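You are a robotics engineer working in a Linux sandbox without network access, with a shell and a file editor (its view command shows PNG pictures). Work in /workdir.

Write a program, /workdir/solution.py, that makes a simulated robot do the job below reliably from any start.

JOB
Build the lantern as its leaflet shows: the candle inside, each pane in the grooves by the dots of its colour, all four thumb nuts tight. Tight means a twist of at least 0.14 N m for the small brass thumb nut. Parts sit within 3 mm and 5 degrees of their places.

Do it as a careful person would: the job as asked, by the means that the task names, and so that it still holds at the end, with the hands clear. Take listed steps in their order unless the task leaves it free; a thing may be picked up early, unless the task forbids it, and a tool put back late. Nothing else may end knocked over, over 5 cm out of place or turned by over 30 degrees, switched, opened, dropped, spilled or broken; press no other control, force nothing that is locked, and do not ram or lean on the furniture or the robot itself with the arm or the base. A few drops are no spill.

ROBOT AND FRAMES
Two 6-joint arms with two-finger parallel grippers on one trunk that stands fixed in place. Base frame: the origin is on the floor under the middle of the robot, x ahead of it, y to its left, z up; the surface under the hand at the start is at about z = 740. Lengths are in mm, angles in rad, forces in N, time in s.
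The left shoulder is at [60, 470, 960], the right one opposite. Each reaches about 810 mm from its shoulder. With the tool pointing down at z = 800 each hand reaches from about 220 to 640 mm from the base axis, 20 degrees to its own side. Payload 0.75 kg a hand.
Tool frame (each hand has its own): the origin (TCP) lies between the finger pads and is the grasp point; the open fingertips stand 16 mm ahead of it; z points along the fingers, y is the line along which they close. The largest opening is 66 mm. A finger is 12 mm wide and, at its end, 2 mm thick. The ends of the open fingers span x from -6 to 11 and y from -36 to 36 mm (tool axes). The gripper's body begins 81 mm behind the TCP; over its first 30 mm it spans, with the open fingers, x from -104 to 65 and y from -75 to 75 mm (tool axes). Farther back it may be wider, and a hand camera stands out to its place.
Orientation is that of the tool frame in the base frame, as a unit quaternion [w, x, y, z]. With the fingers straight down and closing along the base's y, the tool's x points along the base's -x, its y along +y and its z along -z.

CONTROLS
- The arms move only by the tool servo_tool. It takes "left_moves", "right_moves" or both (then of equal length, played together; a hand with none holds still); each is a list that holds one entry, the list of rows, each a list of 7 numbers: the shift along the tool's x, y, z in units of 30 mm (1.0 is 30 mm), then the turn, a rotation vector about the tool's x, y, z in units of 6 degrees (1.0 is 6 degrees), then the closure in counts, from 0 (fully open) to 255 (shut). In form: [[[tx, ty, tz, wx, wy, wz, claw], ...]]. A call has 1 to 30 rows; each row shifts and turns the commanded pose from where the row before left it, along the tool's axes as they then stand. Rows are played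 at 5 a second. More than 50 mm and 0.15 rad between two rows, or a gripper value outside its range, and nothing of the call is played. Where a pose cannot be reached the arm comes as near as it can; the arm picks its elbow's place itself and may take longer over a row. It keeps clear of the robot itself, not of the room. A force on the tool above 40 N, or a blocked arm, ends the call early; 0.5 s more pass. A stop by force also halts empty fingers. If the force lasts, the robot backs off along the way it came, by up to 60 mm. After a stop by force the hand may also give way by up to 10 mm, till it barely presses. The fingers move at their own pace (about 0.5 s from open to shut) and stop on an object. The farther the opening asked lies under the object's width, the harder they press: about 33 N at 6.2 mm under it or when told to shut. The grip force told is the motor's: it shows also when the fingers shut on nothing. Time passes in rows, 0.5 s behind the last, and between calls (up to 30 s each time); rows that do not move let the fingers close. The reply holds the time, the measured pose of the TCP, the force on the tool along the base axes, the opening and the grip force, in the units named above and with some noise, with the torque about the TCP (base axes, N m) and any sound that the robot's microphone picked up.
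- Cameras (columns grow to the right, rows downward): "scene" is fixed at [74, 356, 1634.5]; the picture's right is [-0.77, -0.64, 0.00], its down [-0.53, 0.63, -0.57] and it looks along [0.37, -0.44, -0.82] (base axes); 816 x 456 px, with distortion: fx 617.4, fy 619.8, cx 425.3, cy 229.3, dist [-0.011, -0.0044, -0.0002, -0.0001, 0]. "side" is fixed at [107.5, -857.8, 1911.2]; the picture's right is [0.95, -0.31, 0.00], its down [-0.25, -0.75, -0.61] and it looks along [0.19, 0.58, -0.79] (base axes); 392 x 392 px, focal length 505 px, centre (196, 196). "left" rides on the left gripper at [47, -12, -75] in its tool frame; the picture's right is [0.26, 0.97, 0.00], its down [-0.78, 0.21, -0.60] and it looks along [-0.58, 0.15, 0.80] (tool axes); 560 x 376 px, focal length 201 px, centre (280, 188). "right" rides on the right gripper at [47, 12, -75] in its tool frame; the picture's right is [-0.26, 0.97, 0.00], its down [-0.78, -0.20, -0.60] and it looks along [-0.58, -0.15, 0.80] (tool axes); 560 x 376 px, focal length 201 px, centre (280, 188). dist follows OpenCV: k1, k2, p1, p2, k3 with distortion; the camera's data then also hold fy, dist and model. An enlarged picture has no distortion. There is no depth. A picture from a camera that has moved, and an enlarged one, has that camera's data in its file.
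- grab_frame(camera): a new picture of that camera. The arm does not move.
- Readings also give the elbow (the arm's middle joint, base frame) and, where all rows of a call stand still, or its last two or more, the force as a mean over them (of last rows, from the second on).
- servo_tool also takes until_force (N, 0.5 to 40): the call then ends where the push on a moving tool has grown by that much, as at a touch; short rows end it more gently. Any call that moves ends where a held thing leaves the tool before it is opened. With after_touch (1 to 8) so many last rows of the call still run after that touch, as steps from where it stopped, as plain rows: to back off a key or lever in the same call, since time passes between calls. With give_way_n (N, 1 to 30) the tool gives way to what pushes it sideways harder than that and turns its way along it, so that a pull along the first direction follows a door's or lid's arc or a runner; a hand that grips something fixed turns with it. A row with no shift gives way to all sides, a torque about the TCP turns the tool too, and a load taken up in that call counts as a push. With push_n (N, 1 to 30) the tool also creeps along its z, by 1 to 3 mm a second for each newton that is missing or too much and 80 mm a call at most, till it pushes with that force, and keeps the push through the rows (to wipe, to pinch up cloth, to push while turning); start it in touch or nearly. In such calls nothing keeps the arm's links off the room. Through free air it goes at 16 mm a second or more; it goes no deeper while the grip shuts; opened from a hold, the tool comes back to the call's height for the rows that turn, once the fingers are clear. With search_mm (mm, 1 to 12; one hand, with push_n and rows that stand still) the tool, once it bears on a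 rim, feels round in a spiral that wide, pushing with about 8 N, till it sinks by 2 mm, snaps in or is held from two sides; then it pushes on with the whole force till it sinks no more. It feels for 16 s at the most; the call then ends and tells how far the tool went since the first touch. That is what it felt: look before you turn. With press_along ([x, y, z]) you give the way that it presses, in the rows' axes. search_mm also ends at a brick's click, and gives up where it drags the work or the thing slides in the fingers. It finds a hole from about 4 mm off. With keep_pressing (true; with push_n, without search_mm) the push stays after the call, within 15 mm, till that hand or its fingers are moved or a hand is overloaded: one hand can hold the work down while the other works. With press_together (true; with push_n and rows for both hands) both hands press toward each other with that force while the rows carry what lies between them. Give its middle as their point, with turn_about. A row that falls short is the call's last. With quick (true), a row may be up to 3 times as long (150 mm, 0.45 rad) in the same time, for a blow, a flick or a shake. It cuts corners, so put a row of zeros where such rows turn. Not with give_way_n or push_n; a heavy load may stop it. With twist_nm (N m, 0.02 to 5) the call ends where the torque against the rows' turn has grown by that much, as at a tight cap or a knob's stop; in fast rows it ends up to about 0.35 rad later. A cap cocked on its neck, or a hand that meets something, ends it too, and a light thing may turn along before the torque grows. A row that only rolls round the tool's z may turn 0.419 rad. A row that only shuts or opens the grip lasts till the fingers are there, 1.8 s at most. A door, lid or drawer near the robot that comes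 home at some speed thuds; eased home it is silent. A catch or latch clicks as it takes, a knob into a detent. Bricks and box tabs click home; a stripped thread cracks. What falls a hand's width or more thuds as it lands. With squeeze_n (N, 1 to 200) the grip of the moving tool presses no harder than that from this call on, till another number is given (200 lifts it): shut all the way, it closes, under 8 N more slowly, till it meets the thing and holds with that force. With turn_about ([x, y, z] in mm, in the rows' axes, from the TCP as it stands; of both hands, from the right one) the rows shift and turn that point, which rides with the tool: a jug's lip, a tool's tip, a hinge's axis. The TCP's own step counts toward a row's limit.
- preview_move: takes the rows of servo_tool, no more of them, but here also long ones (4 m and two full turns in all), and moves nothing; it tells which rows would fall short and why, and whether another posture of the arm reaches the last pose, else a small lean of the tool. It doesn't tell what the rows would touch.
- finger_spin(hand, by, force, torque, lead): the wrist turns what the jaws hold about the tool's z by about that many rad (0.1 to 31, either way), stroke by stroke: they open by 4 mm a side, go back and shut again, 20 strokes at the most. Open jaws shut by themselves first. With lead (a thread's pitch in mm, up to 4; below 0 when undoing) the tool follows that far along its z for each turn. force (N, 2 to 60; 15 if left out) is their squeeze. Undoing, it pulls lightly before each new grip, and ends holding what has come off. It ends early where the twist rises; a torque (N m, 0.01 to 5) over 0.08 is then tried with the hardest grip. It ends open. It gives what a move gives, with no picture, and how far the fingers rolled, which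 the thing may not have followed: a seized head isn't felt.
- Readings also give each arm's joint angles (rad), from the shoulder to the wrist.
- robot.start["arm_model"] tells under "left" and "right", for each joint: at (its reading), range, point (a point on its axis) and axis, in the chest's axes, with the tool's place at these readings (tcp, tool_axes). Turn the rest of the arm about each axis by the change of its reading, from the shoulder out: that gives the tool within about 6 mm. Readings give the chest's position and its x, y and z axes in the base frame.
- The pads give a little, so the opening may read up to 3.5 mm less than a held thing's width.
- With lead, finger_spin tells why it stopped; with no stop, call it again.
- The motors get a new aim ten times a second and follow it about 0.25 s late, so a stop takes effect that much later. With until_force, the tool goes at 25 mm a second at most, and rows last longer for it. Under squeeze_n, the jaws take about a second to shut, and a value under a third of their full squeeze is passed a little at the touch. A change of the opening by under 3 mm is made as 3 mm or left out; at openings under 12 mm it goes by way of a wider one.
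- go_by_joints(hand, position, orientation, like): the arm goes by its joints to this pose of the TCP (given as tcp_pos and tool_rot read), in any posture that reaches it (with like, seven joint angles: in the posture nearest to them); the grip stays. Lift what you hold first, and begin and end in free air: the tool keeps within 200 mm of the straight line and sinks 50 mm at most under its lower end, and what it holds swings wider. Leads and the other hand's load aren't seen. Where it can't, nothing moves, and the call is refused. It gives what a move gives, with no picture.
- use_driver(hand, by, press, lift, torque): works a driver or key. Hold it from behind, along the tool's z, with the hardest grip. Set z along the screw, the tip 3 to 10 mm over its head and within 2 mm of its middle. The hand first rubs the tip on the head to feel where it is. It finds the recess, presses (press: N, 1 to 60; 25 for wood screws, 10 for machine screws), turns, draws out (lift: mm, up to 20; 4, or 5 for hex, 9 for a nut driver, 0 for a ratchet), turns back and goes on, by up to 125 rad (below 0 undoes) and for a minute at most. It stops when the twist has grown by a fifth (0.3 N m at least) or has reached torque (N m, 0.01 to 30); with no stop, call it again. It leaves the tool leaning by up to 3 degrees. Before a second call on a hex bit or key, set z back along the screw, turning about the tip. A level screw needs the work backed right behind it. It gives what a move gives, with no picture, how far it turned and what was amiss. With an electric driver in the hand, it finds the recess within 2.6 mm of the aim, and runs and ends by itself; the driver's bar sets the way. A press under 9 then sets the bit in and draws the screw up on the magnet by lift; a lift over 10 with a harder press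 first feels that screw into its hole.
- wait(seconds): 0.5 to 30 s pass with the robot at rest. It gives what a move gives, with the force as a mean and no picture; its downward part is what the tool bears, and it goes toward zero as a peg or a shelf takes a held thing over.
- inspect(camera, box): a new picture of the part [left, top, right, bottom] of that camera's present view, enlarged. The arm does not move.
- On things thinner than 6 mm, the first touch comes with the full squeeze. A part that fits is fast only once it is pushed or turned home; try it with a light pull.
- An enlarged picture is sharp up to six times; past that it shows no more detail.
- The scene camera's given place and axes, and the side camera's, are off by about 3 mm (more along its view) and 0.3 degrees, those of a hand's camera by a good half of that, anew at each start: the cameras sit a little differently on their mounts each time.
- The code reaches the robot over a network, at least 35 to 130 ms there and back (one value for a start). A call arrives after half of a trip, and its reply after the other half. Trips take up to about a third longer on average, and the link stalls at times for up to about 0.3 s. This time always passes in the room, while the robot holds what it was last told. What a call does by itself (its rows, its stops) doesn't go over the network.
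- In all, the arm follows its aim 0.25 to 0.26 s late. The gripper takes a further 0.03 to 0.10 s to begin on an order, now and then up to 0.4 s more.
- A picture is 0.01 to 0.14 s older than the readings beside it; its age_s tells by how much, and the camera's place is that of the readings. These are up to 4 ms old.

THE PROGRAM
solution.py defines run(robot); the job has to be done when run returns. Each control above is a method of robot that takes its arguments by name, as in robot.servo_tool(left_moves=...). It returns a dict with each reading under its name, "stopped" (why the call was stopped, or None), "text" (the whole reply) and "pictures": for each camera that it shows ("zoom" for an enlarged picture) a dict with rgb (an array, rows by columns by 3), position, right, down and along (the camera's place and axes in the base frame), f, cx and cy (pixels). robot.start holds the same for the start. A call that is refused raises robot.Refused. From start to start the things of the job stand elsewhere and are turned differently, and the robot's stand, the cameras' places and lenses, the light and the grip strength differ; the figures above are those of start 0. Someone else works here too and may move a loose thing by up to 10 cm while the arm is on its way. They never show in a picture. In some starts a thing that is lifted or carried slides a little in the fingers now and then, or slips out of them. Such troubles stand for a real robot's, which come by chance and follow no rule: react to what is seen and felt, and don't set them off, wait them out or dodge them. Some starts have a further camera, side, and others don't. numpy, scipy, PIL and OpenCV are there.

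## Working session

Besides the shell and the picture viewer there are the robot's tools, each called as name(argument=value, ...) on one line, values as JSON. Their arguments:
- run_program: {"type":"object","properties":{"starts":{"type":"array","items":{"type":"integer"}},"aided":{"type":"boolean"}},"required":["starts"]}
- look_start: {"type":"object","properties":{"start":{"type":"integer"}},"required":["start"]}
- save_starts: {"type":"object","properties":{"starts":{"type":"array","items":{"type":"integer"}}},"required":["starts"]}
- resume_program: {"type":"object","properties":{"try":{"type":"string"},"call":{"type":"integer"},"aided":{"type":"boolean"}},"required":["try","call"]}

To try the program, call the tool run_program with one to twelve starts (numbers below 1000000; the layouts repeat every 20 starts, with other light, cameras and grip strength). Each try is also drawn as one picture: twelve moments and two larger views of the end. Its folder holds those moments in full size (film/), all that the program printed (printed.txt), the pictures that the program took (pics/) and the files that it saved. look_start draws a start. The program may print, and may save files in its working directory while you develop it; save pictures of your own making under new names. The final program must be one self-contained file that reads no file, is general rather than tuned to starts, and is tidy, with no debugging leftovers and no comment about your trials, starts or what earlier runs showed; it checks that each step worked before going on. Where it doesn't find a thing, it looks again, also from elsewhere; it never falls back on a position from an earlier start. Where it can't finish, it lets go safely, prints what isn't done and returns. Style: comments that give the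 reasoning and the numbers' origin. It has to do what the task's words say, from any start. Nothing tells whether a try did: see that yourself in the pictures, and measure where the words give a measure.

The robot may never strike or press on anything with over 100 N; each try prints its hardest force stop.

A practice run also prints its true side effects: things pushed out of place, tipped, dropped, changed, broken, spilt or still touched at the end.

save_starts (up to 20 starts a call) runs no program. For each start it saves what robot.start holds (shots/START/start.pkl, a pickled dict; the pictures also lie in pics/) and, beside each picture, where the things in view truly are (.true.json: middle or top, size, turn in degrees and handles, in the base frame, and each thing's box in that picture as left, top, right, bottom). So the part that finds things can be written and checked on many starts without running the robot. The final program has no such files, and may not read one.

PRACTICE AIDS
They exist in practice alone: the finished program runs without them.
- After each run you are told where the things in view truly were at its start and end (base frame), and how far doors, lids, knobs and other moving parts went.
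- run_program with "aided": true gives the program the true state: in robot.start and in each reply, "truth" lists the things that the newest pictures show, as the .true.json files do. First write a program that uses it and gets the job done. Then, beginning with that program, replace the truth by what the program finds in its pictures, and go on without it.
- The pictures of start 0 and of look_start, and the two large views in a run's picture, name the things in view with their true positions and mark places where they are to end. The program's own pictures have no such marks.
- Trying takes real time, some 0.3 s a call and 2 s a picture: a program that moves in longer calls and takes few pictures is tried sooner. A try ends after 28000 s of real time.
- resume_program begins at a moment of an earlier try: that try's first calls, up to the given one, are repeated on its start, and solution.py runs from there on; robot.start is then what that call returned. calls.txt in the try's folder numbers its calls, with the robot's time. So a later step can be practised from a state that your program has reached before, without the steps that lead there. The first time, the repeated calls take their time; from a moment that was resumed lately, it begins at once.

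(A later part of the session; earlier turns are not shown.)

```bash
cd /workdir && cat src/p1_geometry.py src/p1b_kit.py src/p2_view.py
```

```text
import itertools
from dataclasses import dataclass

import cv2
import numpy as np
from scipy import ndimage
from scipy.optimize import least_squares
from scipy.spatial import ConvexHull
from scipy.spatial.transform import Rotation

# ----------------------------------------------------------------------------
# Poses are 4 x 4 matrices; lengths are in mm, angles in rad unless named deg.
# ----------------------------------------------------------------------------

UP = np.array([0.0, 0.0, 1.0])
POINTING_DOWN = np.diag([-1.0, 1.0, -1.0])


class Trouble(Exception):
    """A step did not work; the text says what was seen or felt."""


def turn(vector):
    return cv2.Rodrigues(np.asarray(vector, float))[0]


def turn_vector(matrix):
    return Rotation.from_matrix(matrix[:3, :3]).as_rotvec()


def about_z(angle):
    return turn(UP * angle)


def frame(position=(0, 0, 0), axes=None):
    pose = np.eye(4)
    pose[:3, 3] = position
    if axes is not None:
        pose[:3, :3] = axes
    return pose


def upright(x, y, z, yaw=0.0):
    return frame((x, y, z), about_z(yaw))


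def inverse(pose):
    return frame(-pose[:3, 3] @ pose[:3, :3], pose[:3, :3].T)


def apply(pose, points):
    return np.asarray(points, float) @ pose[:3, :3].T + pose[:3, 3]


def nudged(pose, step):
    """The pose shifted by step[:3] and turned by step[3:], in its own axes."""
    return pose @ frame(step[:3], turn(step[3:]))


def raised(pose, height):
    return frame(UP * height) @ pose


def yaw_of(pose):
    return np.arctan2(pose[1, 0], pose[0, 0])


def lean_of(pose):
    return np.arccos(np.clip(pose[2, 2], -1, 1))


def norm(vectors):
    return np.linalg.norm(vectors, axis=-1)


def unit(vectors):
    return vectors / np.maximum(norm(vectors), 1e-9)[..., None]


def bearing(vector):
    return np.arctan2(vector[1], vector[0])


def wrapped(angle, period=2 * np.pi):
    return (angle + period / 2) % period - period / 2


def angle_about(axis, a, b):
    """The turn about an axis that takes the direction of a to that of b."""
    return np.arctan2(axis @ np.cross(a, b), a @ b - (a @ axis) * (b @ axis))


def tool_axes(heading, tilt=0.0):
    """Fingers down, then tilted towards the heading; the camera trails."""
    return about_z(heading) @ turn((0, -tilt, 0)) @ POINTING_DOWN


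def between(a, b, share):
    axes = turn(turn_vector(b[:3, :3] @ a[:3, :3].T) * share) @ a[:3, :3]
    return frame(a[:3, 3] + share * (b[:3, 3] - a[:3, 3]), axes)


def corners(low, high):
    return np.array(list(itertools.product(*zip(low, high))), float)


def circle(radius, z=0.0, count=48):
    angles = np.arange(count) * 2 * np.pi / count
    return np.c_[radius * np.cos(angles), radius * np.sin(angles), np.full(count, z)]


def turned_shape(*rings):
    """Points on a round body from its (radius, height) pairs."""
    return np.vstack([circle(radius, z, 32) for radius, z in rings])


class Solid:
    """A convex body: the planes of its faces, and points along its edges."""

    def __init__(self, points):
        hull = ConvexHull(points)
        self.planes = np.unique(hull.equations.round(4), axis=0)
        edges = {tuple(sorted(pair)) for face in hull.simplices for pair in itertools.combinations(face, 2)}
        self.points = np.unique(np.vstack([
            np.linspace(points[a], points[b], int(norm(points[a] - points[b]) / 7) + 2)
            for a, b in edges]).round(1), axis=0)
        self.middle = self.points.mean(axis=0)
        self.radius = norm(self.points - self.middle).max()

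    def distance(self, points):
        """Never more than the true distance; below zero inside."""
        return (points @ self.planes[:, :3].T + self.planes[:, 3]).max(axis=-1)

    def hides(self, eye, points, margin):
        """Which of the points lie behind or in the body, seen from the eye."""
        start = self.planes[:, :3] @ eye + self.planes[:, 3] - margin
        rate = (points - eye) @ self.planes[:, :3].T + 1e-9
        enters = np.where(rate < 0, -start / rate, 0).max(axis=1)
        leaves = np.where(rate > 0, -start / rate, 1).min(axis=1)
        return np.maximum(enters, 0) < np.minimum(leaves, 1)


def gap_between(a, pose_a, b, pose_b):
    relative = inverse(pose_b) @ pose_a
    return min(b.distance(apply(relative, a.points)).min(),
               a.distance(apply(inverse(relative), b.points)).min())


# ----------------------------------------------------------------------------
# The kit, as measured in enlarged pictures
# ----------------------------------------------------------------------------

TABLE = 740.0
BASE_TOP = TABLE + 22
ROD_TOP = TABLE + 144
HOLDER_TOP = TABLE + 26
RODS = np.array([(47, 47, 0), (-47, 47, 0), (-47, -47, 0), (47, -47, 0)], float)
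SIDE_COLOURS = ("yellow", "blue", "green", "red")   # at the base's +x, +y, -x and -y
POST_LENGTH, PANE_HEIGHT, ROOF_PLATE = 108.0, 103.0, 10.0
POCKET = 4.0            # depth of those for the posts and the candle
POST_TOP = BASE_TOP - POCKET + POST_LENGTH
ROOF_TOP = POST_TOP + ROOF_PLATE
NUT_START = 4.0         # a nut meets its thread this far over the roof, six turns from its seat
PITCH = 0.7
TIGHT = 0.14            # N m, from the job


def four_ways(points):
    """The points, and the same turned by one, two and three right angles."""
    return np.vstack([np.asarray(points, float) @ about_z(k * np.pi / 2).T for k in range(4)])


def border_dots():
    """125 gold dots, evenly spread along a square of 126 mm with 3 mm corners."""
    straight, dots = 120, []
    quarter = straight + 1.5 * np.pi
    for k in range(125):
        side, way = divmod(k * 4 * quarter / 125, quarter)
        arc = max(way - straight, 0) / 3
        spot = (60 + 3 * np.cos(arc), min(way, straight) - 60 + 3 * np.sin(arc), 1.2)
        dots.append(about_z(side * np.pi / 2) @ spot)
    return dots


# A dot is (x, y, radius). SIDE_DOTS has the eight coloured ones of each side of the base.
SIDE_DOTS = four_ways([(35, 0, 5.2)] + [(55.5, 9.5 * k, 5 - 0.65 * abs(k))
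                                        for k in range(-3, 4)]).reshape(4, 8, 3)
BASE_DOTS = np.vstack([circle(25.5, 1.5, 28), *SIDE_DOTS, border_dots()])
TEAL_DOTS = circle(38, 6.3, 16)[1::2]
ROOF_DOTS = np.vstack([TEAL_DOTS] + [circle(out, radius, 8) for out, radius in
                                     ((23.6, 5.0), (36.2, 2.2), (41.6, 3.0), (47.2, 2.1))])
FLAT = (1, 1, 0)


def post_marks():
    """Edges inside a post's outline, as (point, direction, normal of the face it is on)."""
    marks = [((9, y, z), UP, (1, 0, 0)) for y in (-1.85, 1.85) for z in np.linspace(8, 100, 16)]
    marks += [(point, np.cross(UP, point), UP) for point in circle(2.9, POST_LENGTH - 1.3, 24)[:6]]
    return four_ways(np.reshape(marks, (-1, 3))).reshape(-1, 3, 3)


def block(x, y, bottom, top, at=(0, 0, 0)):
    """A box of the given half widths."""
    return Solid(corners((-x, -y, bottom), (x, y, top)) + at)


def drum(radius, bottom, top):
    return Solid(np.vstack([circle(radius * 1.04, z, 12) for z in (bottom, top)]))


@dataclass(eq=False)
class Kind:
    """A kind of part. It is measured by its painted dots if it has them, else by its outline."""
    name: str
    count: int
    level: float            # height of its frame's origin as it is laid out
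    period: float           # the turn after which it looks the same; 0 if it is round
    shape: np.ndarray       # points whose hull is its outline
    solids: list            # what the hands keep clear of
    cues: list              # colours, each with points of the part that show it
    score: float = 0.22     # least score of its cues, and least share of its outline that must show:
    share: float = 0.5      # each lies between what true parts and chance patterns reach
    width: float = 0.0      # where it is gripped
    hold: tuple = (0, 0)    # the height of the gripped point, and how far ahead of the TCP that lies
    holder: Solid = None    # the piece of holder that it stands in
    dots: np.ndarray = None
    marks: np.ndarray = None


def pane_kind(colour):
    return Kind(
        f"{colour} pane", 1, TABLE + 6, np.pi, width=3.0, hold=(93, 0),
        shape=np.vstack([corners((-41, -1.5, 2.5), (41, 1.5, 100.5)),
                         corners((-39.5, -1.2, 0), (39.5, 1.2, PANE_HEIGHT))]),
        solids=[block(41, 1.5, 0, PANE_HEIGHT)], holder=block(50, 25, -6, 20),
        cues=[(colour, [(x, 0, 100) for x in range(-38, 39, 19)]),
              (colour, [(x, 0, z) for x in (-37, 37) for z in (50, 70, 88)]),
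              ("no " + colour, [(x, 0, 110) for x in range(-44, 45, 22)] + [(-47, 0, 100), (47, 0, 100)])])


PANES = {colour: pane_kind(colour) for colour in SIDE_COLOURS}
# The frames of the base and the roof lie in their painted faces, all others at the part's foot.
BASE = Kind(
    "base", 1, BASE_TOP, 2 * np.pi, width=5.0, hold=(45, 4), dots=BASE_DOTS,
    shape=corners((-66, -66, -22), (66, 66, 0)),
    solids=[block(66, 66, -22, 0)] + [block(2.5, 2.5, 0, ROD_TOP - BASE_TOP, rod) for rod in RODS],
    cues=[*zip(SIDE_COLOURS, SIDE_DOTS * FLAT), ("black", four_ways([(10, 10, 0), (38, 22, 0)]))])
ROOF = Kind(
    "roof", 1, TABLE + ROOF_PLATE, np.pi / 2, score=0.12, width=24.0, hold=(8, 12), dots=ROOF_DOTS,
    shape=corners((-66, -66, -ROOF_PLATE), (66, 66, 0)),
    solids=[block(66, 66, -ROOF_PLATE, 0), drum(12, 0, 28)],
    cues=[("teal", np.vstack([TEAL_DOTS * 0.88, TEAL_DOTS * 1.12]) * FLAT),
          ("black", four_ways([(56, 56, 0), (56, 38, 0), (38, 56, 0)]))])
POST = Kind(
    "post", 4, TABLE + 6, np.pi / 2, share=0.6, width=18.0, hold=(78, 0), marks=post_marks(),
    shape=np.vstack([corners((-9, -9, 2.5), (9, 9, 105.5)), corners((-8.3, -8.3, 0), (8.3, 8.3, POST_LENGTH))]),
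    solids=[block(9, 9, 0, POST_LENGTH)], holder=block(33, 33, -6, 20),
    cues=[("brown", four_ways([(6, 6, 106)])), ("brown", four_ways([(6, 6, 26), (6, 6, 66)])),
          ("no brown", four_ways([(15, 9, 112), (15, -9, 112)])), ("no brown", four_ways([(17, 12, 21), (17, -12, 21)]))])
NUT = Kind(
    "nut", 4, TABLE, 0, score=0.58, share=0.3, width=20.0, hold=(5.5, 13),
    shape=turned_shape((9.9, 0), (9.9, 10.7), (7.5, 13.3), (4.5, 15.2), (1, 16)),
    solids=[drum(10, 0, 16)],
    cues=[("brass", np.vstack([circle(7, 8, 8), circle(3, 8, 4)])), *[("no brass", circle(17, 8, 12))] * 2])
CANDLE = Kind(
    "candle", 1, TABLE, 0, score=0.55, share=0.38, width=38.0, hold=(13, 12),
    shape=turned_shape((19, 0), (19, 23.3), (18.3, 24)),
    solids=[drum(19, 0, 23), block(4, 4, 23, 42)],
    cues=[("white", circle(15, 22, 12)), *[("no white", circle(31, 14, 12))] * 2])
# Of the leaflet only the foot's line is looked for. The sheet leans back by over 25 degrees.
LEAFLET = Kind(
    "leaflet", 1, TABLE, 2 * np.pi, score=0.55, shape=None,
    solids=[Solid(np.vstack([corners((0, -350, 0), (200, 350, 0)), corners((130, -350, 280), (200, 350, 280))]))],
    cues=[("white", [(2, y, 5) for y in range(-120, 121, 20)]),
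          ("no white", [(-5, y, 0) for y in range(-120, 121, 20)]),
          ("white", [(x, y, 2.5 * x) for x in (15, 30) for y in (-100, 0, 100)])])
KINDS = [ROOF, *PANES.values(), POST, CANDLE, NUT, LEAFLET]     # what is looked for beside the base


# ----------------------------------------------------------------------------
# The gripper, in the tool's frame, as seen by the other hand's camera
# ----------------------------------------------------------------------------

FINGER = Solid(np.vstack([corners((-6, 0, 16), (9, 2, 16)), corners((-29, 3, -45), (29, 29, -45)),
                          corners((-22, 3, -73), (22, 29, -73))]))
PALM = [Solid(corners(low, high)) for low, high in (
    ((-25, -78, -97), (25, 78, -73)),       # rail
    ((20, -26, -93), (66, 26, -70)),        # camera
    ((-120, -32, -140), (30, 32, -96)),     # motor and rear bracket
    ((-45, -45, -240), (45, 45, -140)))]    # wrist
HAND_POINTS = np.vstack([solid.points for solid in PALM] + [FINGER.points + (0, 26, 0), FINGER.points - (0, 55, 0)])
# The plate that the arms stand on, and their feet, as preview_move reports them.
TRUNK = [block(180, 650, 700, 836), block(167, 110, 836, 900, (0, 470, 0)), block(167, 110, 836, 900, (0, -470, 0))]
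MIRRORED = np.diag([1.0, -1, 1, 1])


def fingers_at(tool, opening):
    return [(FINGER, tool @ side @ frame((0, opening / 2, 0))) for side in (np.eye(4), MIRRORED)]


# ----------------------------------------------------------------------------
# Pictures
# ----------------------------------------------------------------------------

def camera_pose(picture):
    axes = np.array([picture["right"], picture["down"], picture["along"]]).T
    return frame(picture["position"], Rotation.from_matrix(axes).as_matrix())


class View:
    """A picture with the pose of its camera and, for a hand's, the state of that arm."""

    def __init__(self, picture, camera, arm=None):
        self.rgb, self.camera, self.f = picture["rgb"], camera, picture["f"]
        # The given centre counts from a pixel's corner, OpenCV from its middle.
        self.lens = np.array([[self.f, 0, picture["cx"] - 0.5],
                              [0, picture.get("fy", self.f), picture["cy"] - 0.5], [0, 0, 1]])
        self.size = np.array(self.rgb.shape[1::-1])
        self.side = arm and arm.side
        if arm:
            self.q, self.tool, self.width = arm.q.copy(), arm.pose, arm.width

    def project(self, points):
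        seen = apply(inverse(self.camera), points) @ self.lens.T
        return seen[..., :2] / np.maximum(seen[..., 2:], 1.0)

    def shows(self, pixels, border=0):
        return ((pixels > border) & (pixels < self.size - 1 - border)).all(axis=-1)

    def sees(self, points, others=()):
        """Which points are in the picture and hidden by neither the fingers nor the other solids."""
        seen = self.shows(self.project(points), 4)
        for solid, pose in [*(fingers_at(self.tool, self.width) if self.side else ()), *others]:
            back = inverse(pose)
            seen &= ~solid.hides(apply(back, self.camera[:3, 3]), apply(back, points), 1.0)
        return seen

    def scale_at(self, point):
        """Pixels a mm."""
        return self.f / max(apply(inverse(self.camera), point)[2], 1.0)

    def box_round(self, points, margin):
        """The box to enlarge so that the points fill the picture; None for all of it."""
        pixels = np.clip(self.project(points), 0, self.size)
        low, high = pixels.min(axis=0), pixels.max(axis=0)
        share = max(((high - low) / self.size).max() * margin, 1 / 6)   # sharp up to six times
        if share > 0.92:
            return None
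        half = self.size * share / 2
        middle = np.clip((low + high) / 2, half, self.size - half)
        return [int(round(v)) for v in np.r_[middle - half, middle + half]]

    def plan(self, plane, half, scale, image=None):
        """The picture as it lies on a plane's x and y, and the map from there back to pixels."""
        to_mm = np.array([[1 / scale, 0, -half], [0, 1 / scale, -half], [0, 0, 1]])
        back = self.lens @ (inverse(self.camera) @ plane)[:3, [0, 1, 3]] @ to_mm
        count = int(2 * half * scale) + 1
        flat = cv2.warpPerspective(self.rgb if image is None else image, back, (count, count),
                                   flags=cv2.WARP_INVERSE_MAP | cv2.INTER_LINEAR)
        grid = np.arange(count)
        flat[back[2, 0] * grid + back[2, 1] * grid[:, None] + back[2, 2] < 10] = 0   # behind the lens
        return flat, back


def colour_map(rgb, colour):
    """How clearly each pixel has a named colour, from 0 to 1.

    Hues are ratios of the channels, with room for the cameras' colour casts.
    Brightness is taken against the lit table, as the exposure varies.
    """
    r, g, b = np.moveaxis(rgb.astype(np.float32) + 8, -1, 0)
    wood = (r > 1.1 * g) & (r < 1.6 * g) & (b < 0.7 * g) & (b > 0.45 * g) & (r > 90)
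    light = np.maximum(r, g) / (np.percentile(r[wood], 60) if wood.mean() > 0.03 else 160)
    tests = {
        "red": lambda: [(r - 1.9 * np.maximum(g, b)) / r * 3, (r - 40) / 10],
        "green": lambda: [(g - 1.25 * np.maximum(r, b)) / g * 4],
        "blue": lambda: [(b - 1.35 * np.maximum(r, g)) / b * 4],
        "yellow": lambda: [(g - 2.4 * b) / g * 4, (g / r - 0.68) * 15],
        "teal": lambda: [(np.minimum(g, b) - 1.4 * r) / g * 5],
        "brass": lambda: [(g * g / (r * b) - 1.45) * 4, (r / g - 0.85) * 10],
        "white": lambda: [(b / np.maximum(r, g) - 0.6) * 8, (light - 0.5) * 8],
        "black": lambda: [(0.42 - light) * 10, (b / r - 0.6) * 6],
        "brown": lambda: [(0.6 - light) * 8, (r / g - 1.08) * 12],
    }[colour]()
    return np.prod(np.clip(tests, 0, 1), axis=0, dtype=np.float32)


def spot(kind, view, middle, half, yaws=None, count=1):
    """Where within a level square a picture shows the cues of a kind: [(score, pose)].

    The score is the product of the cues' shares, so every cue has to be there.
    """
    scale = float(np.clip(50 / half, 0.4, 1))
    shown = np.ones(view.rgb.shape[:2], np.float32)
    for solid, pose in fingers_at(view.tool, view.width) if view.side else ():
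        cv2.fillConvexPoly(shown, cv2.convexHull(view.project(apply(pose, solid.points)).astype(np.int32)), 0)
    blur = 0.6 / scale * view.scale_at(middle)
    maps = []
    for colour, _ in kind.cues:
        there = colour_map(view.rgb, colour.split()[-1])
        maps.append(cv2.GaussianBlur((1 - there if colour.startswith("no ") else there) * shown, (0, 0), blur))
    if yaws is None:
        yaws = np.arange(0, kind.period or 0.01, 0.3 if kind is POST else 0.06)
    scores = []
    for yaw in yaws:
        stand = upright(*middle, yaw)
        means = [np.mean([view.plan(frame(point), half, scale, image)[0] for point in apply(stand, points)], axis=0)
                 for image, (_, points) in zip(maps, kind.cues)]
        scores.append(np.prod(means, axis=0))
    best, turned, found = np.max(scores, axis=0), np.argmax(scores, axis=0), []
    for _ in range(count):
        row, column = np.unravel_index(best.argmax(), best.shape)
        x, y = np.array([column, row]) / scale - half + middle[:2]
        found.append((float(best[row, column]), upright(x, y, middle[2], yaws[turned[row, column]])))
        cv2.circle(best, (int(column), int(row)), int(19 * scale), 0, -1)
    return found


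def draw_dots(dots, half, scale):
    """Dots as a picture to match."""
    count = int(2 * half * scale) + 1
    image = np.zeros((count, count), np.uint8)
    for x, y, radius in dots:
        centre = np.round((np.array([x, y]) + half) * scale * 16).astype(int)
        cv2.circle(image, tuple(centre), int(radius * scale * 16), 255, -1, cv2.LINE_AA, 4)
    return image.astype(np.float32) / 255


def peak_shift(a, b, c):
    """Where the top of a parabola through three neighbours lies."""
    return 0.5 * (a - c) / np.minimum(a - 2 * b + c, -1e-9)


def match_dots(view, pose, dots, chosen, search):
    """Find the chosen painted dots within so many mm of where the pose puts them."""
    half, scale = 78, 4
    flat, back = view.plan(pose, half, scale, view.rgb.max(axis=2).astype(np.float32))
    blur = max(0.7, 0.6 * scale / view.scale_at(pose[:3, 3]))
    model = cv2.GaussianBlur(draw_dots(dots, half, scale), (0, 0), blur)
    points, pixels, m = [], [], int(search * scale)
    for x, y, radius in dots[chosen]:
        place = (np.array([x, y]) + half) * scale
        (u, v), w = place.round().astype(int), int((radius + 1.3) * scale)
        score = cv2.matchTemplate(flat[v - w - m:v + w + m + 1, u - w - m:u + w + m + 1],
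                                  model[v - w:v + w + 1, u - w:u + w + 1], cv2.TM_CCOEFF_NORMED)
        row, column = np.unravel_index(score.argmax(), score.shape)
        if score[row, column] > 0.8 and 0 < min(row, column) and max(row, column) < 2 * m:
            place += [column - m + peak_shift(*score[row, column - 1:column + 2]),
                      row - m + peak_shift(*score[row - 1:row + 2, column])]
            pixel = back @ [*place, 1]
            points.append((x, y, 0))
            pixels.append(pixel[:2] / pixel[2])
    return np.reshape(points, (-1, 3)), np.reshape(pixels, (-1, 2))


def fit_dots(view, guess, dots, level=False):
    """The pose of a painted face, and the number of its dots that bear it out.

    The large dots go first, as the small ones stand too close for a wide search.
    A face known to be level needs fewer: its height and lean are then held to what a calibrated arm makes of them.
    """
    hold = 0.1 / np.array([50, 50, 0.5, 0.002, 0.002, 1]) * level
    step = np.zeros(6)
    for search, smallest in ((4.5, 2.9), (3, 2.9), (2, 1.4), (1.5, 0), (1, 0)):
        points, pixels = match_dots(view, nudged(guess, step), dots, dots[:, 2] > smallest, search)
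        if len(points) < (2 if level else 6):
            return guess, 0
        fit = least_squares(lambda x: np.r_[(view.project(apply(nudged(guess, x), points)) - pixels).ravel(), x * hold],
                            step, loss="soft_l1", f_scale=0.3, x_scale=[1, 1, 1, .01, .01, .01])
        step = fit.x
    return nudged(guess, step), (norm(fit.fun[:-6].reshape(-1, 2)) < 0.7).sum()


def fit_dots_near(view, guess, dots):
    """The same for a level face that may have been pushed by up to 15 mm."""
    fits = []
    for shift in [np.zeros(3), *circle(6, 0, 6), *circle(12, 0, 12)]:
        fits.append(fit_dots(view, guess @ frame(shift), dots, level=True))
        if fits[-1][1] > 0.4 * len(dots):
            break
    return max(fits, key=lambda fit: fit[1])


def outline(view, pose, kind, others, count=160):
    """Visible points on a part's outline and marks, in its own frame, and their normals in the picture."""
    shape = kind.shape
    pixels = view.project(apply(pose, shape))
    first = cv2.convexHull(pixels.astype(np.float32), returnPoints=False)[:, 0]
    second = np.roll(first, -1)
    sides = pixels[second] - pixels[first]
    ends = np.r_[0, np.cumsum(norm(sides))]
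    side, share = np.divmod(np.interp((np.arange(count) + 0.5) / count * ends[-1], ends, range(len(ends))), 1)
    side = side.astype(int)
    points = shape[first[side]] + share[:, None] * (shape[second[side]] - shape[first[side]])
    along = sides[side]
    if kind.marks is not None:
        at, way, face = kind.marks.transpose(1, 0, 2)
        facing = (unit(apply(inverse(pose), view.camera[:3, 3]) - at) * face).sum(axis=1) > 0.15
        at, way = at[facing], way[facing]
        points = np.vstack([points, at])
        along = np.vstack([along, view.project(apply(pose, at + 0.1 * way)) - view.project(apply(pose, at))])
    seen = view.sees(apply(pose, points), others)
    return points[seen], (unit(along)[:, ::-1] * (1, -1))[seen]


def edge_maps(view):
    """For 12 directions, how clearly the colour changes along it at each pixel.

    A value of 1 is a few times the picture's own grain and wood texture.
    """
    image = cv2.GaussianBlur(np.sqrt(view.rgb.astype(np.float32)), (0, 0), 1.2)
    dx, dy = cv2.Sobel(image, -1, 1, 0), cv2.Sobel(image, -1, 0, 1)
    xx, xy, yy = (dx * dx).sum(axis=2), (dx * dy).sum(axis=2), (dy * dy).sum(axis=2)
    grain = 3 * np.sqrt(np.median(xx + yy)) + 0.2
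    angles = np.arange(12) * np.pi / 12
    along = np.array([np.sqrt(np.maximum(c * c * xx + 2 * c * s * xy + s * s * yy, 0))
                      for c, s in zip(np.cos(angles), np.sin(angles))], np.float32)
    return np.maximum(along - np.roll(along, 6, axis=0), 0) / np.float32(grain)


def direction_of(normals):
    return np.round(np.arctan2(normals[:, 1], normals[:, 0]) * 12 / np.pi).astype(int) % 12


def fit_outline(view, pose, kind, spread, pivot=None, others=()):
    """Fit a part's outline to the picture's edges: (pose, share of the outline that was found).

    spread tells how far the pose may be off, as shifts and turns in the axes
    of the pivot, which is the part's own frame if left out. A random search
    that narrows in three rounds comes first, then least squares.
    """
    pivot = pose if pivot is None else pivot
    held, spread, maps = inverse(pivot) @ pose, np.maximum(spread, 1e-6), edge_maps(view)
    scale, chance = view.scale_at(apply(pose, kind.shape.mean(axis=0))), np.random.default_rng(0)
    best = np.zeros((1, 6))
    for count, wide, blur in ((8000, 1, 0.8), (3000, 0.25, 0.45), (2000, 0.08, 0.25)):
        points, normals = outline(view, nudged(pivot, best[0]) @ held, kind, others)
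        if len(points) < 25:
            return pose, 0.0
        soft = np.array([cv2.GaussianBlur(m / (m + 1), (0, 0), max(blur * scale, 0.7)) for m in maps])
        soft[:, [0, -1]] = soft[:, :, [0, -1]] = 0
        steps = best[np.arange(count) % len(best)] + chance.normal(size=(count, 6)) * spread * wide
        moved = apply(held, points) @ Rotation.from_rotvec(steps[:, 3:]).inv().as_matrix() + steps[:, None, :3]
        pixels = np.clip(view.project(apply(pivot, moved)).round(), 0, view.size - 1).astype(int)
        score = soft[direction_of(normals), pixels[..., 1], pixels[..., 0]].mean(axis=1)
        best = steps[np.argsort(-score * (1 - 0.01 * norm(steps / spread) ** 2))[:40]]
    step = best[0]
    for reach in (0.8, 0.5, 0.3):
        points, normals = outline(view, nudged(pivot, step) @ held, kind, others)
        if len(points) < 25:
            return pose, 0.0
        pixels = view.project(apply(nudged(pivot, step) @ held, points))
        offsets = np.linspace(-1, 1, 21) * max(reach * scale, 2)
        across = pixels[:, None] + normals[:, None] * offsets[:, None]
        layers = np.broadcast_to(direction_of(normals)[:, None], across.shape[:2])
        profile = ndimage.map_coordinates(maps, [layers, across[..., 1], across[..., 0]], order=1)
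        top = profile.argmax(axis=1)
        strength = profile.max(axis=1) * (top % 20 > 0)
        edges, weight = pixels + normals * offsets[top, None], np.sqrt(strength / (strength + 1))

        def misses(trial):
            off = ((view.project(apply(nudged(pivot, trial) @ held, points)) - edges) * normals).sum(axis=1)
            return np.r_[off * weight, trial / spread]

        fit = least_squares(misses, step, loss="soft_l1", x_scale=spread)
        step = fit.x
    found = (abs(fit.fun[:-6]) < max(0.25 * scale, 1) * weight) & (strength > 0.4)
    return nudged(pivot, step) @ held, found.mean()
```

```bash
cd /workdir && cat src/p3_arm.py src/p4_calibrate.py
```

```text
# ----------------------------------------------------------------------------
# The arms
# ----------------------------------------------------------------------------

JOINTS = [0, 1, 3, 4, 5, 6]     # the readings list a third joint that never moves
FULL_OPENING = 66.0
WRIST_TO_TCP = 200.0
FULL_STRETCH = 603.0
# A joint that has slid stops this far off its aim (reading less aim), first
# when it turned forwards, then backwards. These are only starting values; each
# arm learns its own. The shoulder's are for a wrist 450 mm out.
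USUAL_LAG = np.array([[-4, 1, -2, -3, -3, -5], [4, 41, 12, 3, 3, 5]]) * 1e-3
# A sticking joint lands about this far from where it is sent.
LANDING_SCATTER = np.array([1.2, 3.0, 2.5, 3.5, 3.5, 3.5]) * 1e-3
JOINT_SETS = [list(s) for n in range(1, 7) for s in itertools.combinations(range(6), n)]


class Arm:
    """One arm: its calibrated model, and moves that allow for its friction.

    q holds the motors' angles as read, aim those last ordered. The true pose
    follows from q, the joints' zero errors and how the shoulder sits on the trunk.
    """

    def __init__(self, robot, side):
        self.robot, self.side = robot, side
        self.sign = 1 if side == "left" else -1
        model = robot.start["arm_model"][side]
        chest = np.array(robot.start["chest position"]).round()
        self.rest = np.array(model["at"])[JOINTS]
        self.limits = np.array(model["range"])[JOINTS]
        self.pivots = np.array(model["point"])[JOINTS] + chest
        self.axes = unit(np.array(model["axis"])[JOINTS])
        axes = Rotation.from_matrix(np.array(model["tool_axes"]).T).as_matrix()
        self.rest_pose = frame(np.array(model["tcp"]) + chest, axes)
        self.given_mount = inverse(self.rest_pose) @ camera_pose(robot.start["pictures"][side])
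        self.errors = np.zeros(18)  # six each for the joints' zeros, the shoulder and the camera's mount
        self.lag = USUAL_LAG.copy()
        self.q = self.rest.copy()
        self.aim, self.aim_known = self.rest.copy(), False
        self.opening = FULL_OPENING
        self.thing = None           # what it holds
        self.read(robot.start)

    # --- model ---

    def chain(self, q):
        """The tool's pose by the maker's model, and its Jacobian."""
        pose, axes, pivots = np.eye(4), [], []
        for axis, pivot, angle in zip(self.axes, self.pivots, q - self.rest):
            axes.append(pose[:3, :3] @ axis)
            pivots.append(apply(pose, pivot))
            rotation = turn(axis * angle)
            pose = pose @ frame(pivot - rotation @ pivot, rotation)
        pose = pose @ self.rest_pose
        return pose, np.vstack([np.cross(axes, pose[:3, 3] - np.array(pivots)).T, np.array(axes).T])

    @property
    def seat(self):
        return nudged(frame(self.pivots[1]), self.errors[6:12]) @ frame(-self.pivots[1])

    def pose_at(self, q):
        return self.seat @ self.chain(q + self.errors[:6])[0]

    @property
    def pose(self):
        return self.pose_at(self.q)

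    @property
    def mount(self):
        return nudged(self.given_mount, self.errors[12:])

    @property
    def shoulder(self):
        return self.pivots[1] + self.errors[6:9]

    def angles_for(self, pose, bend=None, stretch=596.0):
        """Motor angles for a true pose, or None where it is out of reach.

        bend is the sign of the wrist's pitch. The stretched arm is 606 mm
        long from shoulder to wrist; close to that it can't be steered. Within
        120 mm of the waist's axis the wrist would meet the arm's own foot.
        Plans ask for less stretch than moves, and get more room at the other limits too.
        """
        bend = bend or np.sign(self.q[4])
        shoulder, elbow, wrist = self.pivots[1], self.pivots[2], self.pivots[4]
        change = inverse(self.seat) @ pose @ inverse(self.rest_pose)
        goal = apply(change, wrist) - shoulder
        upper, fore = elbow - shoulder, wrist - elbow
        if norm(goal) > stretch or norm(goal[:2]) < 120:
            return None
        d = np.zeros(6)
        d[0] = angle_about(self.axes[0], wrist - shoulder, goal)
        cosine = (goal @ goal - upper @ upper - fore @ fore) / (2 * norm(upper) * norm(fore))
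        d[2] = np.arccos(cosine) - angle_about(self.axes[2], upper, fore)
        swing, fold = turn(self.axes[0] * d[0]), turn(self.axes[2] * d[2])
        d[1] = angle_about(self.axes[1], upper + fold @ fore, swing.T @ goal)
        left_over = (swing @ turn(self.axes[1] * d[1]) @ fold).T @ change[:3, :3]
        roll, pitch, spin = self.axes[3:]
        along = left_over @ spin
        d[4] = (bend * np.arccos(np.clip(roll @ along, -1, 1))
                - angle_about(pitch, roll, spin))
        d[3] = angle_about(roll, turn(pitch * d[4]) @ spin, along)
        d[5] = turn_vector((turn(roll * d[3]) @ turn(pitch * d[4])).T @ left_over) @ spin
        q = wrapped(self.rest + d - self.errors[:6])
        room, gap = (0.12, 7) if stretch < FULL_STRETCH else (0.05, 0)
        inside = (q > self.limits[:, 0] + room) & (q < self.limits[:, 1] - room)
        # With a straight wrist the two roll joints line up and can't be told apart.
        return q if inside.all() and abs(q[4]) > 0.2 and self.gap_to_trunk(q, pose) > gap else None

    def gap_to_trunk(self, q, pose):
        """How near the hand is to the robot's own stand: truly, or as the uncalibrated robot reckons."""
        if pose[0, 3] > 450 or pose[2, 3] > 1000:
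            return np.inf
        points = np.vstack([apply(pose, HAND_POINTS), apply(self.chain(q)[0], HAND_POINTS)])
        points = points[points[:, 0] < 190]
        return min(solid.distance(points).min(initial=np.inf) for solid in TRUNK)

    def drawn_in(self, pose):
        """The pose, shifted towards the shoulder where the arm is too short for it."""
        wrist = apply(pose, (0, 0, -WRIST_TO_TCP)) - self.shoulder
        too_far = max(norm(wrist[:2]) - np.sqrt((FULL_STRETCH - 1) ** 2 - wrist[2] ** 2), 0)
        return frame(-unit(wrist * FLAT) * too_far) @ pose

    def angles_read(self, pose, near, turn_noise):
        """Motor angles from a reported pose, which is finer than the joint readings."""
        weight = np.r_[np.full(3, 1 / 0.05), np.full(3, 1 / turn_noise)]
        q = near.copy()
        for _ in range(3):
            now, jacobian = self.chain(q)
            miss = np.r_[pose[:3, 3] - now[:3, 3], turn_vector(pose[:3, :3] @ now[:3, :3].T)]
            q += np.linalg.lstsq(np.vstack([jacobian * weight[:, None], np.eye(6) / 0.002]),
                                 np.r_[miss * weight, (near - q) / 0.002], rcond=None)[0]
        return q

    # --- talking to the robot ---

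    def read(self, reply):
        w, x, y, z = reply[self.side + "_tool_rot"]
        pose = frame(reply[self.side + "_tcp_pos"], Rotation.from_quat([x, y, z, w]).as_matrix())
        self.q = self.angles_read(pose, np.array(reply[self.side + "_joint angles"])[JOINTS], 8e-4)
        self.width = reply[self.side + "_gripper_width"]
        self.reply = reply
        return reply

    def send(self, aims, **options):
        """Play motor aims, one a row, split where a step is too long for a row."""
        rows, last = [], self.chain(self.aim)[0]
        for aim in aims:
            step = inverse(last) @ self.chain(aim)[0]
            parts = int(max(norm(step[:3, 3]) / 44, norm(turn_vector(step)) / 0.137)) + 1
            for k in range(1, parts + 1):
                pose = self.chain(self.aim + (aim - self.aim) * k / parts)[0]
                step, last = inverse(last) @ pose, pose
                rows.append(np.r_[step[:3, 3], turn_vector(step)])
            self.aim = aim
        for first in range(0, len(rows), 30):
            if stop := self.play(rows[first:first + 30], **options):
                raise Trouble(f"the {self.side} arm's move ended early: {stop}")

    def play(self, rows, **options):
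        """Play rows with the present opening; tells why they were stopped, if they were."""
        closure = 255 * (1 - self.opening / FULL_OPENING)
        moves = [[float(value) for value in (*row[:3] / 30, *row[3:] / np.radians(6), closure)] for row in rows]
        stop = self.read(self.robot.servo_tool(**{self.side + "_moves": [moves]}, **options))["stopped"]
        if stop:    # the robot then aims at about where the tool is
            self.aim, self.aim_known = self.q.copy(), False
        return stop

    def roll(self, angle, row=0.4, **options):
        """Turn the last joint alone, in rows of the given length; tells why it was stopped, if it was."""
        count = int(np.ceil(abs(angle) / row))
        self.aim = self.aim + np.eye(6)[5] * angle
        return self.play([np.eye(6)[5] * angle / count] * count, **options)

    def easy_aim(self, q):
        """The aim that neither pushes nor pulls, so that friction holds every joint where it is."""
        return q - self.lag.mean(axis=0) * self.load(q)

    def relax(self):
        self.send([self.easy_aim(self.q)] * 2)

    def go_by_joints(self, q):
        """A free-air move that may change the wrist's posture; it also makes the aim known."""
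        aim = self.easy_aim(q)
        pose = self.chain(aim)[0]
        x, y, z, w = map(float, Rotation.from_matrix(pose[:3, :3]).as_quat())
        self.read(self.robot.go_by_joints(
            hand=self.side, position=[float(v) for v in pose[:3, 3]], orientation=[w, x, y, z],
            like=[float(v) for v in np.insert(aim, 2, 0)]))
        self.aim, self.aim_known = (self.q.copy(), False) if self.reply["stopped"] else (aim, True)

    # --- moves ---

    def load(self, q):
        """The shoulder's sag and friction grow with how far out the hand is."""
        out = norm((self.chain(q)[0][:3, 3] - self.pivots[1])[:2])
        return np.array([1, out / 450, 1, 1, 1, 1])

    def follow(self, path, learn=True, **options):
        """Run along motor angles, leading each joint by the lag of its direction."""
        if path is None or any(q is None for q in path):
            raise Trouble(f"the {self.side} arm can't reach that far")
        aims, aim, at = [], self.easy_aim(self.q), self.q.copy()
        backwards, moved = np.zeros(6, int), np.zeros(6, bool)
        for q in path:
            moves = abs(q - at) > 0.002
            backwards[moves] = (q < at)[moves]
            lead = self.lag[backwards, range(6)] * self.load(q)
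            moved |= moves
            at[moves] = q[moves]
            aim = np.where(moved, q - lead, aim)
            aims.append(aim)
        before = self.q
        self.send(aims, **options)
        if learn:
            self.learn(moved & (abs(self.q - before) > 0.003), backwards, 0.5)

    def learn(self, joints, backwards, rate):
        seen = (self.q - self.aim) / self.load(self.q)
        for j in np.flatnonzero(joints):
            self.lag[backwards[j], j] += rate * (seen[j] - self.lag[backwards[j], j])

    def move(self, goal, speed=150.0, **options):
        """Along a straight line, eased at both ends."""
        start = self.pose
        rows = max(norm(goal[:3, 3] - start[:3, 3]) / (speed / 5),
                   norm(turn_vector(goal[:3, :3] @ start[:3, :3].T)) / 0.11)
        path = [self.angles_for(self.drawn_in(between(start, goal, share)), None, FULL_STRETCH) for share in eased(rows)]
        if not is_smooth(path) or norm((self.drawn_in(goal) - goal)[:3, 3]) > 6:
            raise Trouble(f"the {self.side} arm can't reach {goal[:3, 3].round()}")
        self.follow(path + path[-1:], **options)

    def swing(self, a, b, speed=220.0):
        """Motor angles along an even turn of all joints."""
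        way = norm(self.pose_at(b)[:3, 3] - self.pose_at(a)[:3, 3])
        rows = max(way / (speed / 5), abs(b - a)[:5].max() / 0.12, abs(b - a)[5] / 0.135)
        return [a + share * (b - a) for share in eased(rows)]

    def swing_to(self, q):
        self.follow(self.swing(self.q, q) + [q])

    def column(self, pose, shift, bend, row=32):
        """Motor angles from a pose along a mostly upward shift, or None."""
        shares = [0, *eased(norm(shift) / row)] if norm(shift) > 1 else [0]
        path = [self.angles_for(self.drawn_in(frame(share * shift) @ pose), bend, FULL_STRETCH) for share in shares]
        return path if is_smooth(path) else None

    def miss(self, goal, tip):
        """How far a point riding with the tool, and the tool's turn, are from the goal."""
        pose = self.pose
        return np.r_[apply(goal, tip) - apply(pose, tip),
                     turn_vector(goal[:3, :3] @ pose[:3, :3].T)]

    def trim(self, goal, tip=(0, 0, 0), across=1.0, height=1.5, lean_deg=0.8, yaw_deg=0.8, tries=14):
        """Bring the tip within the given tolerances of its goal; tells whether it got there.

        Every joint that is moved lands a little off, so each try moves just
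        the set of joints that promises the smallest miss; friction holds the rest.
        """
        weight = 1 / np.r_[across, across, height, np.radians([lean_deg, lean_deg, yaw_deg])]
        for _ in range(tries):
            miss = self.miss(goal, tip) * weight
            if max(norm(miss[:2]), abs(miss[2]), norm(miss[3:5]), abs(miss[5])) < 1:
                return True
            pose, jacobian = self.chain(self.q + self.errors[:6])
            jacobian[:3] += np.cross(jacobian[3:].T, pose[:3, :3] @ tip).T
            jacobian *= weight[:, None]
            scatter = (norm(jacobian.T) * LANDING_SCATTER) ** 2
            options = []
            for joints in JOINT_SETS:
                columns = jacobian[:, joints]
                step = np.linalg.solve(columns.T @ columns + np.eye(len(joints)) * 50, columns.T @ miss)
                cost = norm(miss - columns @ step) ** 2 + 0.5 * scatter[joints].sum()
                options.append((cost, joints, step))
            _, joints, step = min(options, key=lambda option: option[0])
            change = np.zeros(6)
            change[joints] = step
            self.creep(change)
        return False

    def creep(self, change):
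        """One small step of some joints. One that still sticks is led harder next time."""
        moves, backwards, before = change != 0, (change < 0).astype(int), self.q
        lead = self.lag[backwards, range(6)] * self.load(self.q)
        aim = np.where(moves, self.q + change - lead, self.easy_aim(self.q))
        self.send([aim, aim])
        slid = (self.q - before) * np.sign(change) > 0.001
        self.learn(moves & slid, backwards, 0.6)
        for j in np.flatnonzero(moves & ~slid):
            self.lag[backwards[j], j] -= np.sign(change[j]) * np.clip(abs(change[j]), 0.002, 0.006)

    def set_fingers(self, opening):
        self.opening = min(opening, FULL_OPENING)
        self.send([self.aim] * 2)

    # --- camera ---

    def look(self, points=None, margin=1.15):
        """A picture from the hand, enlarged to take in the given points."""
        given = self.robot.start["pictures"][self.side]
        box = None
        if points is not None:
            box = View(given, self.pose @ self.mount).box_round(points, margin)
        if box is None:
            picture = self.robot.grab_frame(camera=self.side)["pictures"][self.side]
        else:
            picture = self.robot.inspect(camera=self.side, box=box)["pictures"]["zoom"]
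        self.q = self.angles_read(camera_pose(picture) @ inverse(self.given_mount), self.q, 1e-4)
        return View(picture, self.pose @ self.mount, self)


def is_smooth(path):
    return all(q is not None for q in path) and not (abs(np.diff(path, axis=0)) > 0.6).any()


def eased(rows):
    """Shares of a way for about so many full-speed rows, with a soft start and end."""
    count = int(np.ceil(rows)) + (2 if rows > 2 else 0) or 1
    speeds = np.minimum(np.minimum(np.arange(count) + 1, count - np.arange(count)), 3)
    return np.cumsum(speeds) / speeds.sum()


# ----------------------------------------------------------------------------
# Finding the base, and calibrating the arms on its dots
# ----------------------------------------------------------------------------

def settle_on_rows(view, pose):
    """Correct a rough pose of the base by the middles of its coloured dots.

    An uncalibrated camera sees the base tilted by some degrees, which is
    more than the match of single dots can bridge.
    """
    half, scale = 80, 2
    for _ in range(2):
        flat, back = view.plan(pose, half, scale)
        points, pixels = [], []
        for side, colour in enumerate(SIDE_COLOURS):
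            found = colour_map(flat, colour)
            for group in np.split(SIDE_DOTS[side], [1]):
                mask = cv2.GaussianBlur(draw_dots(group, half, scale), (0, 0), 1.5)
                score = cv2.matchTemplate(np.pad(found, 16), mask, cv2.TM_CCORR) / mask.sum()
                row, column = np.unravel_index(score.argmax(), score.shape)
                if score[row, column] > 0.15:
                    x, y = group[len(group) // 2][:2]
                    pixel = back @ [(x + half) * scale + column - 16, (y + half) * scale + row - 16, 1]
                    points.append((x, y, 0))
                    pixels.append(pixel[:2] / pixel[2])
        if len(points) >= 5:
            pose = nudged(pose, least_squares(
                lambda step: np.r_[(view.project(apply(nudged(pose, step), points)) - pixels).ravel(),
                                   step[2] / 15, step[3:5] / 0.06],
                np.zeros(6), loss="soft_l1", x_scale=[1, 1, 1, .01, .01, .01]).x)
    return pose


def sight_base(view, guess, search=0):
    """The base's pose in a view, or None if it isn't there."""
    if search:
        guess = settle_on_rows(view, spot(BASE, view, guess[:3, 3], search)[0][1])
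    pose, count = fit_dots(view, guess, BASE_DOTS)
    return pose if count >= 40 else None


# Spread of the errors before calibration: the joints' zeros, the shoulder's
# shift and turn, and the camera's shift and turn on its mount.
ERROR_SPREAD = np.repeat([0.05, 0.05, 8.0, 0.01, 1.8, 0.003], 3)
# How well one sighting gives the camera's pose (mm and rad), the arm's own unsteadiness included.
SIGHTING_NOISE = np.r_[np.full(3, 0.25), np.full(3, 0.001)]


def sighting_miss(arm, q, seen, base):
    """How far the base as seen from the camera lies from where it stands."""
    miss = inverse(base) @ arm.pose_at(q) @ arm.mount @ seen
    return np.r_[miss[:3, 3], turn_vector(miss)] / SIGHTING_NOISE


def calibrate(arms, sightings, base):
    """Fit the arms' errors and the base's pose to all sightings: (that pose, the misses' size in units of their noise).

    A sighting is (arm, q, the base in the camera's frame).
    """
    def unpack(x):
        for k, arm in enumerate(arms):
            arm.errors = x[18 * k:18 * k + 18].copy()
        return upright(x[-3], x[-2], BASE_TOP, x[-1])

    def misses(x):
        pose = unpack(x)
        return np.concatenate([sighting_miss(*sighting, pose) for sighting in sightings]
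                              + [arm.errors / ERROR_SPREAD for arm in arms])

    start = np.concatenate([arm.errors for arm in arms] + [[*base[:2, 3], yaw_of(base)]])
    fit = least_squares(misses, start, x_scale="jac", loss="soft_l1", f_scale=3, max_nfev=30)
    return unpack(fit.x), np.sqrt(np.mean(fit.fun ** 2))


def calibration_poses(arm, base, count):
    """Motor angles that show the base in as different postures as possible.

    The hand stays 90 mm over the rods and on the robot's side of the base,
    well away from the leaflet behind it.
    """
    chance, middle, candidates = np.random.default_rng(0), base[:3, 3], []
    given = arm.robot.start["pictures"][arm.side]
    for _ in range(4000):
        place = middle + (chance.uniform(-240, -20), arm.sign * chance.uniform(-40, 300), 0)
        place[2] = chance.uniform(ROD_TOP + 90, ROD_TOP + 170)
        way = middle - place
        tilt = np.clip(np.arctan2(norm(way[:2]), -way[2]) - chance.uniform(0.1, 0.6), 0, 0.8)
        axes = tool_axes(bearing(way) + chance.uniform(-0.5, 0.5), tilt) @ about_z(chance.uniform(-2, 2))
        pose = frame(place, axes)
        # The fingers begin about 170 rows down in the picture.
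        pixels = View(given, pose @ arm.mount).project(apply(base, RODS * 1.35))
        if (place[0] < 200 or norm(way) > 370 or pixels.min() < 15
                or pixels[:, 0].max() > 545 or pixels[:, 1].max() > 185):
            continue
        q = arm.angles_for(pose, 1, 590)
        if q is not None and q[4] > 0.5 and abs(q[3]) < 1.2:
            candidates.append(q)
        if len(candidates) == 60:
            break
    if len(candidates) < count:
        raise Trouble(f"the {arm.side} hand can't get a view of the base")

    def information(q):
        seen, errors, rows = inverse(arm.pose_at(q) @ arm.mount) @ base, arm.errors, []
        for step in np.diag(ERROR_SPREAD * 1e-3):
            arm.errors = errors + step
            rows.append(sighting_miss(arm, q, seen, base) * 1e3)
        arm.errors = errors
        return np.array(rows) @ np.array(rows).T

    gains, known, chosen = [information(q) for q in candidates], np.eye(18), []
    for _ in range(count):
        k = max(range(len(gains)), key=lambda k: np.linalg.slogdet(known + gains[k])[1])
        known = known + gains.pop(k)
        chosen.append(candidates.pop(k))
    # The steepest view goes first: it is the one that the uncalibrated arm spoils least.
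    steepest = max(chosen + candidates, key=lambda q: unit((arm.pose_at(q) @ arm.mount)[:3, 3] - middle)[2])
    return [steepest] + sorted(chosen, key=lambda q: q[5])
```

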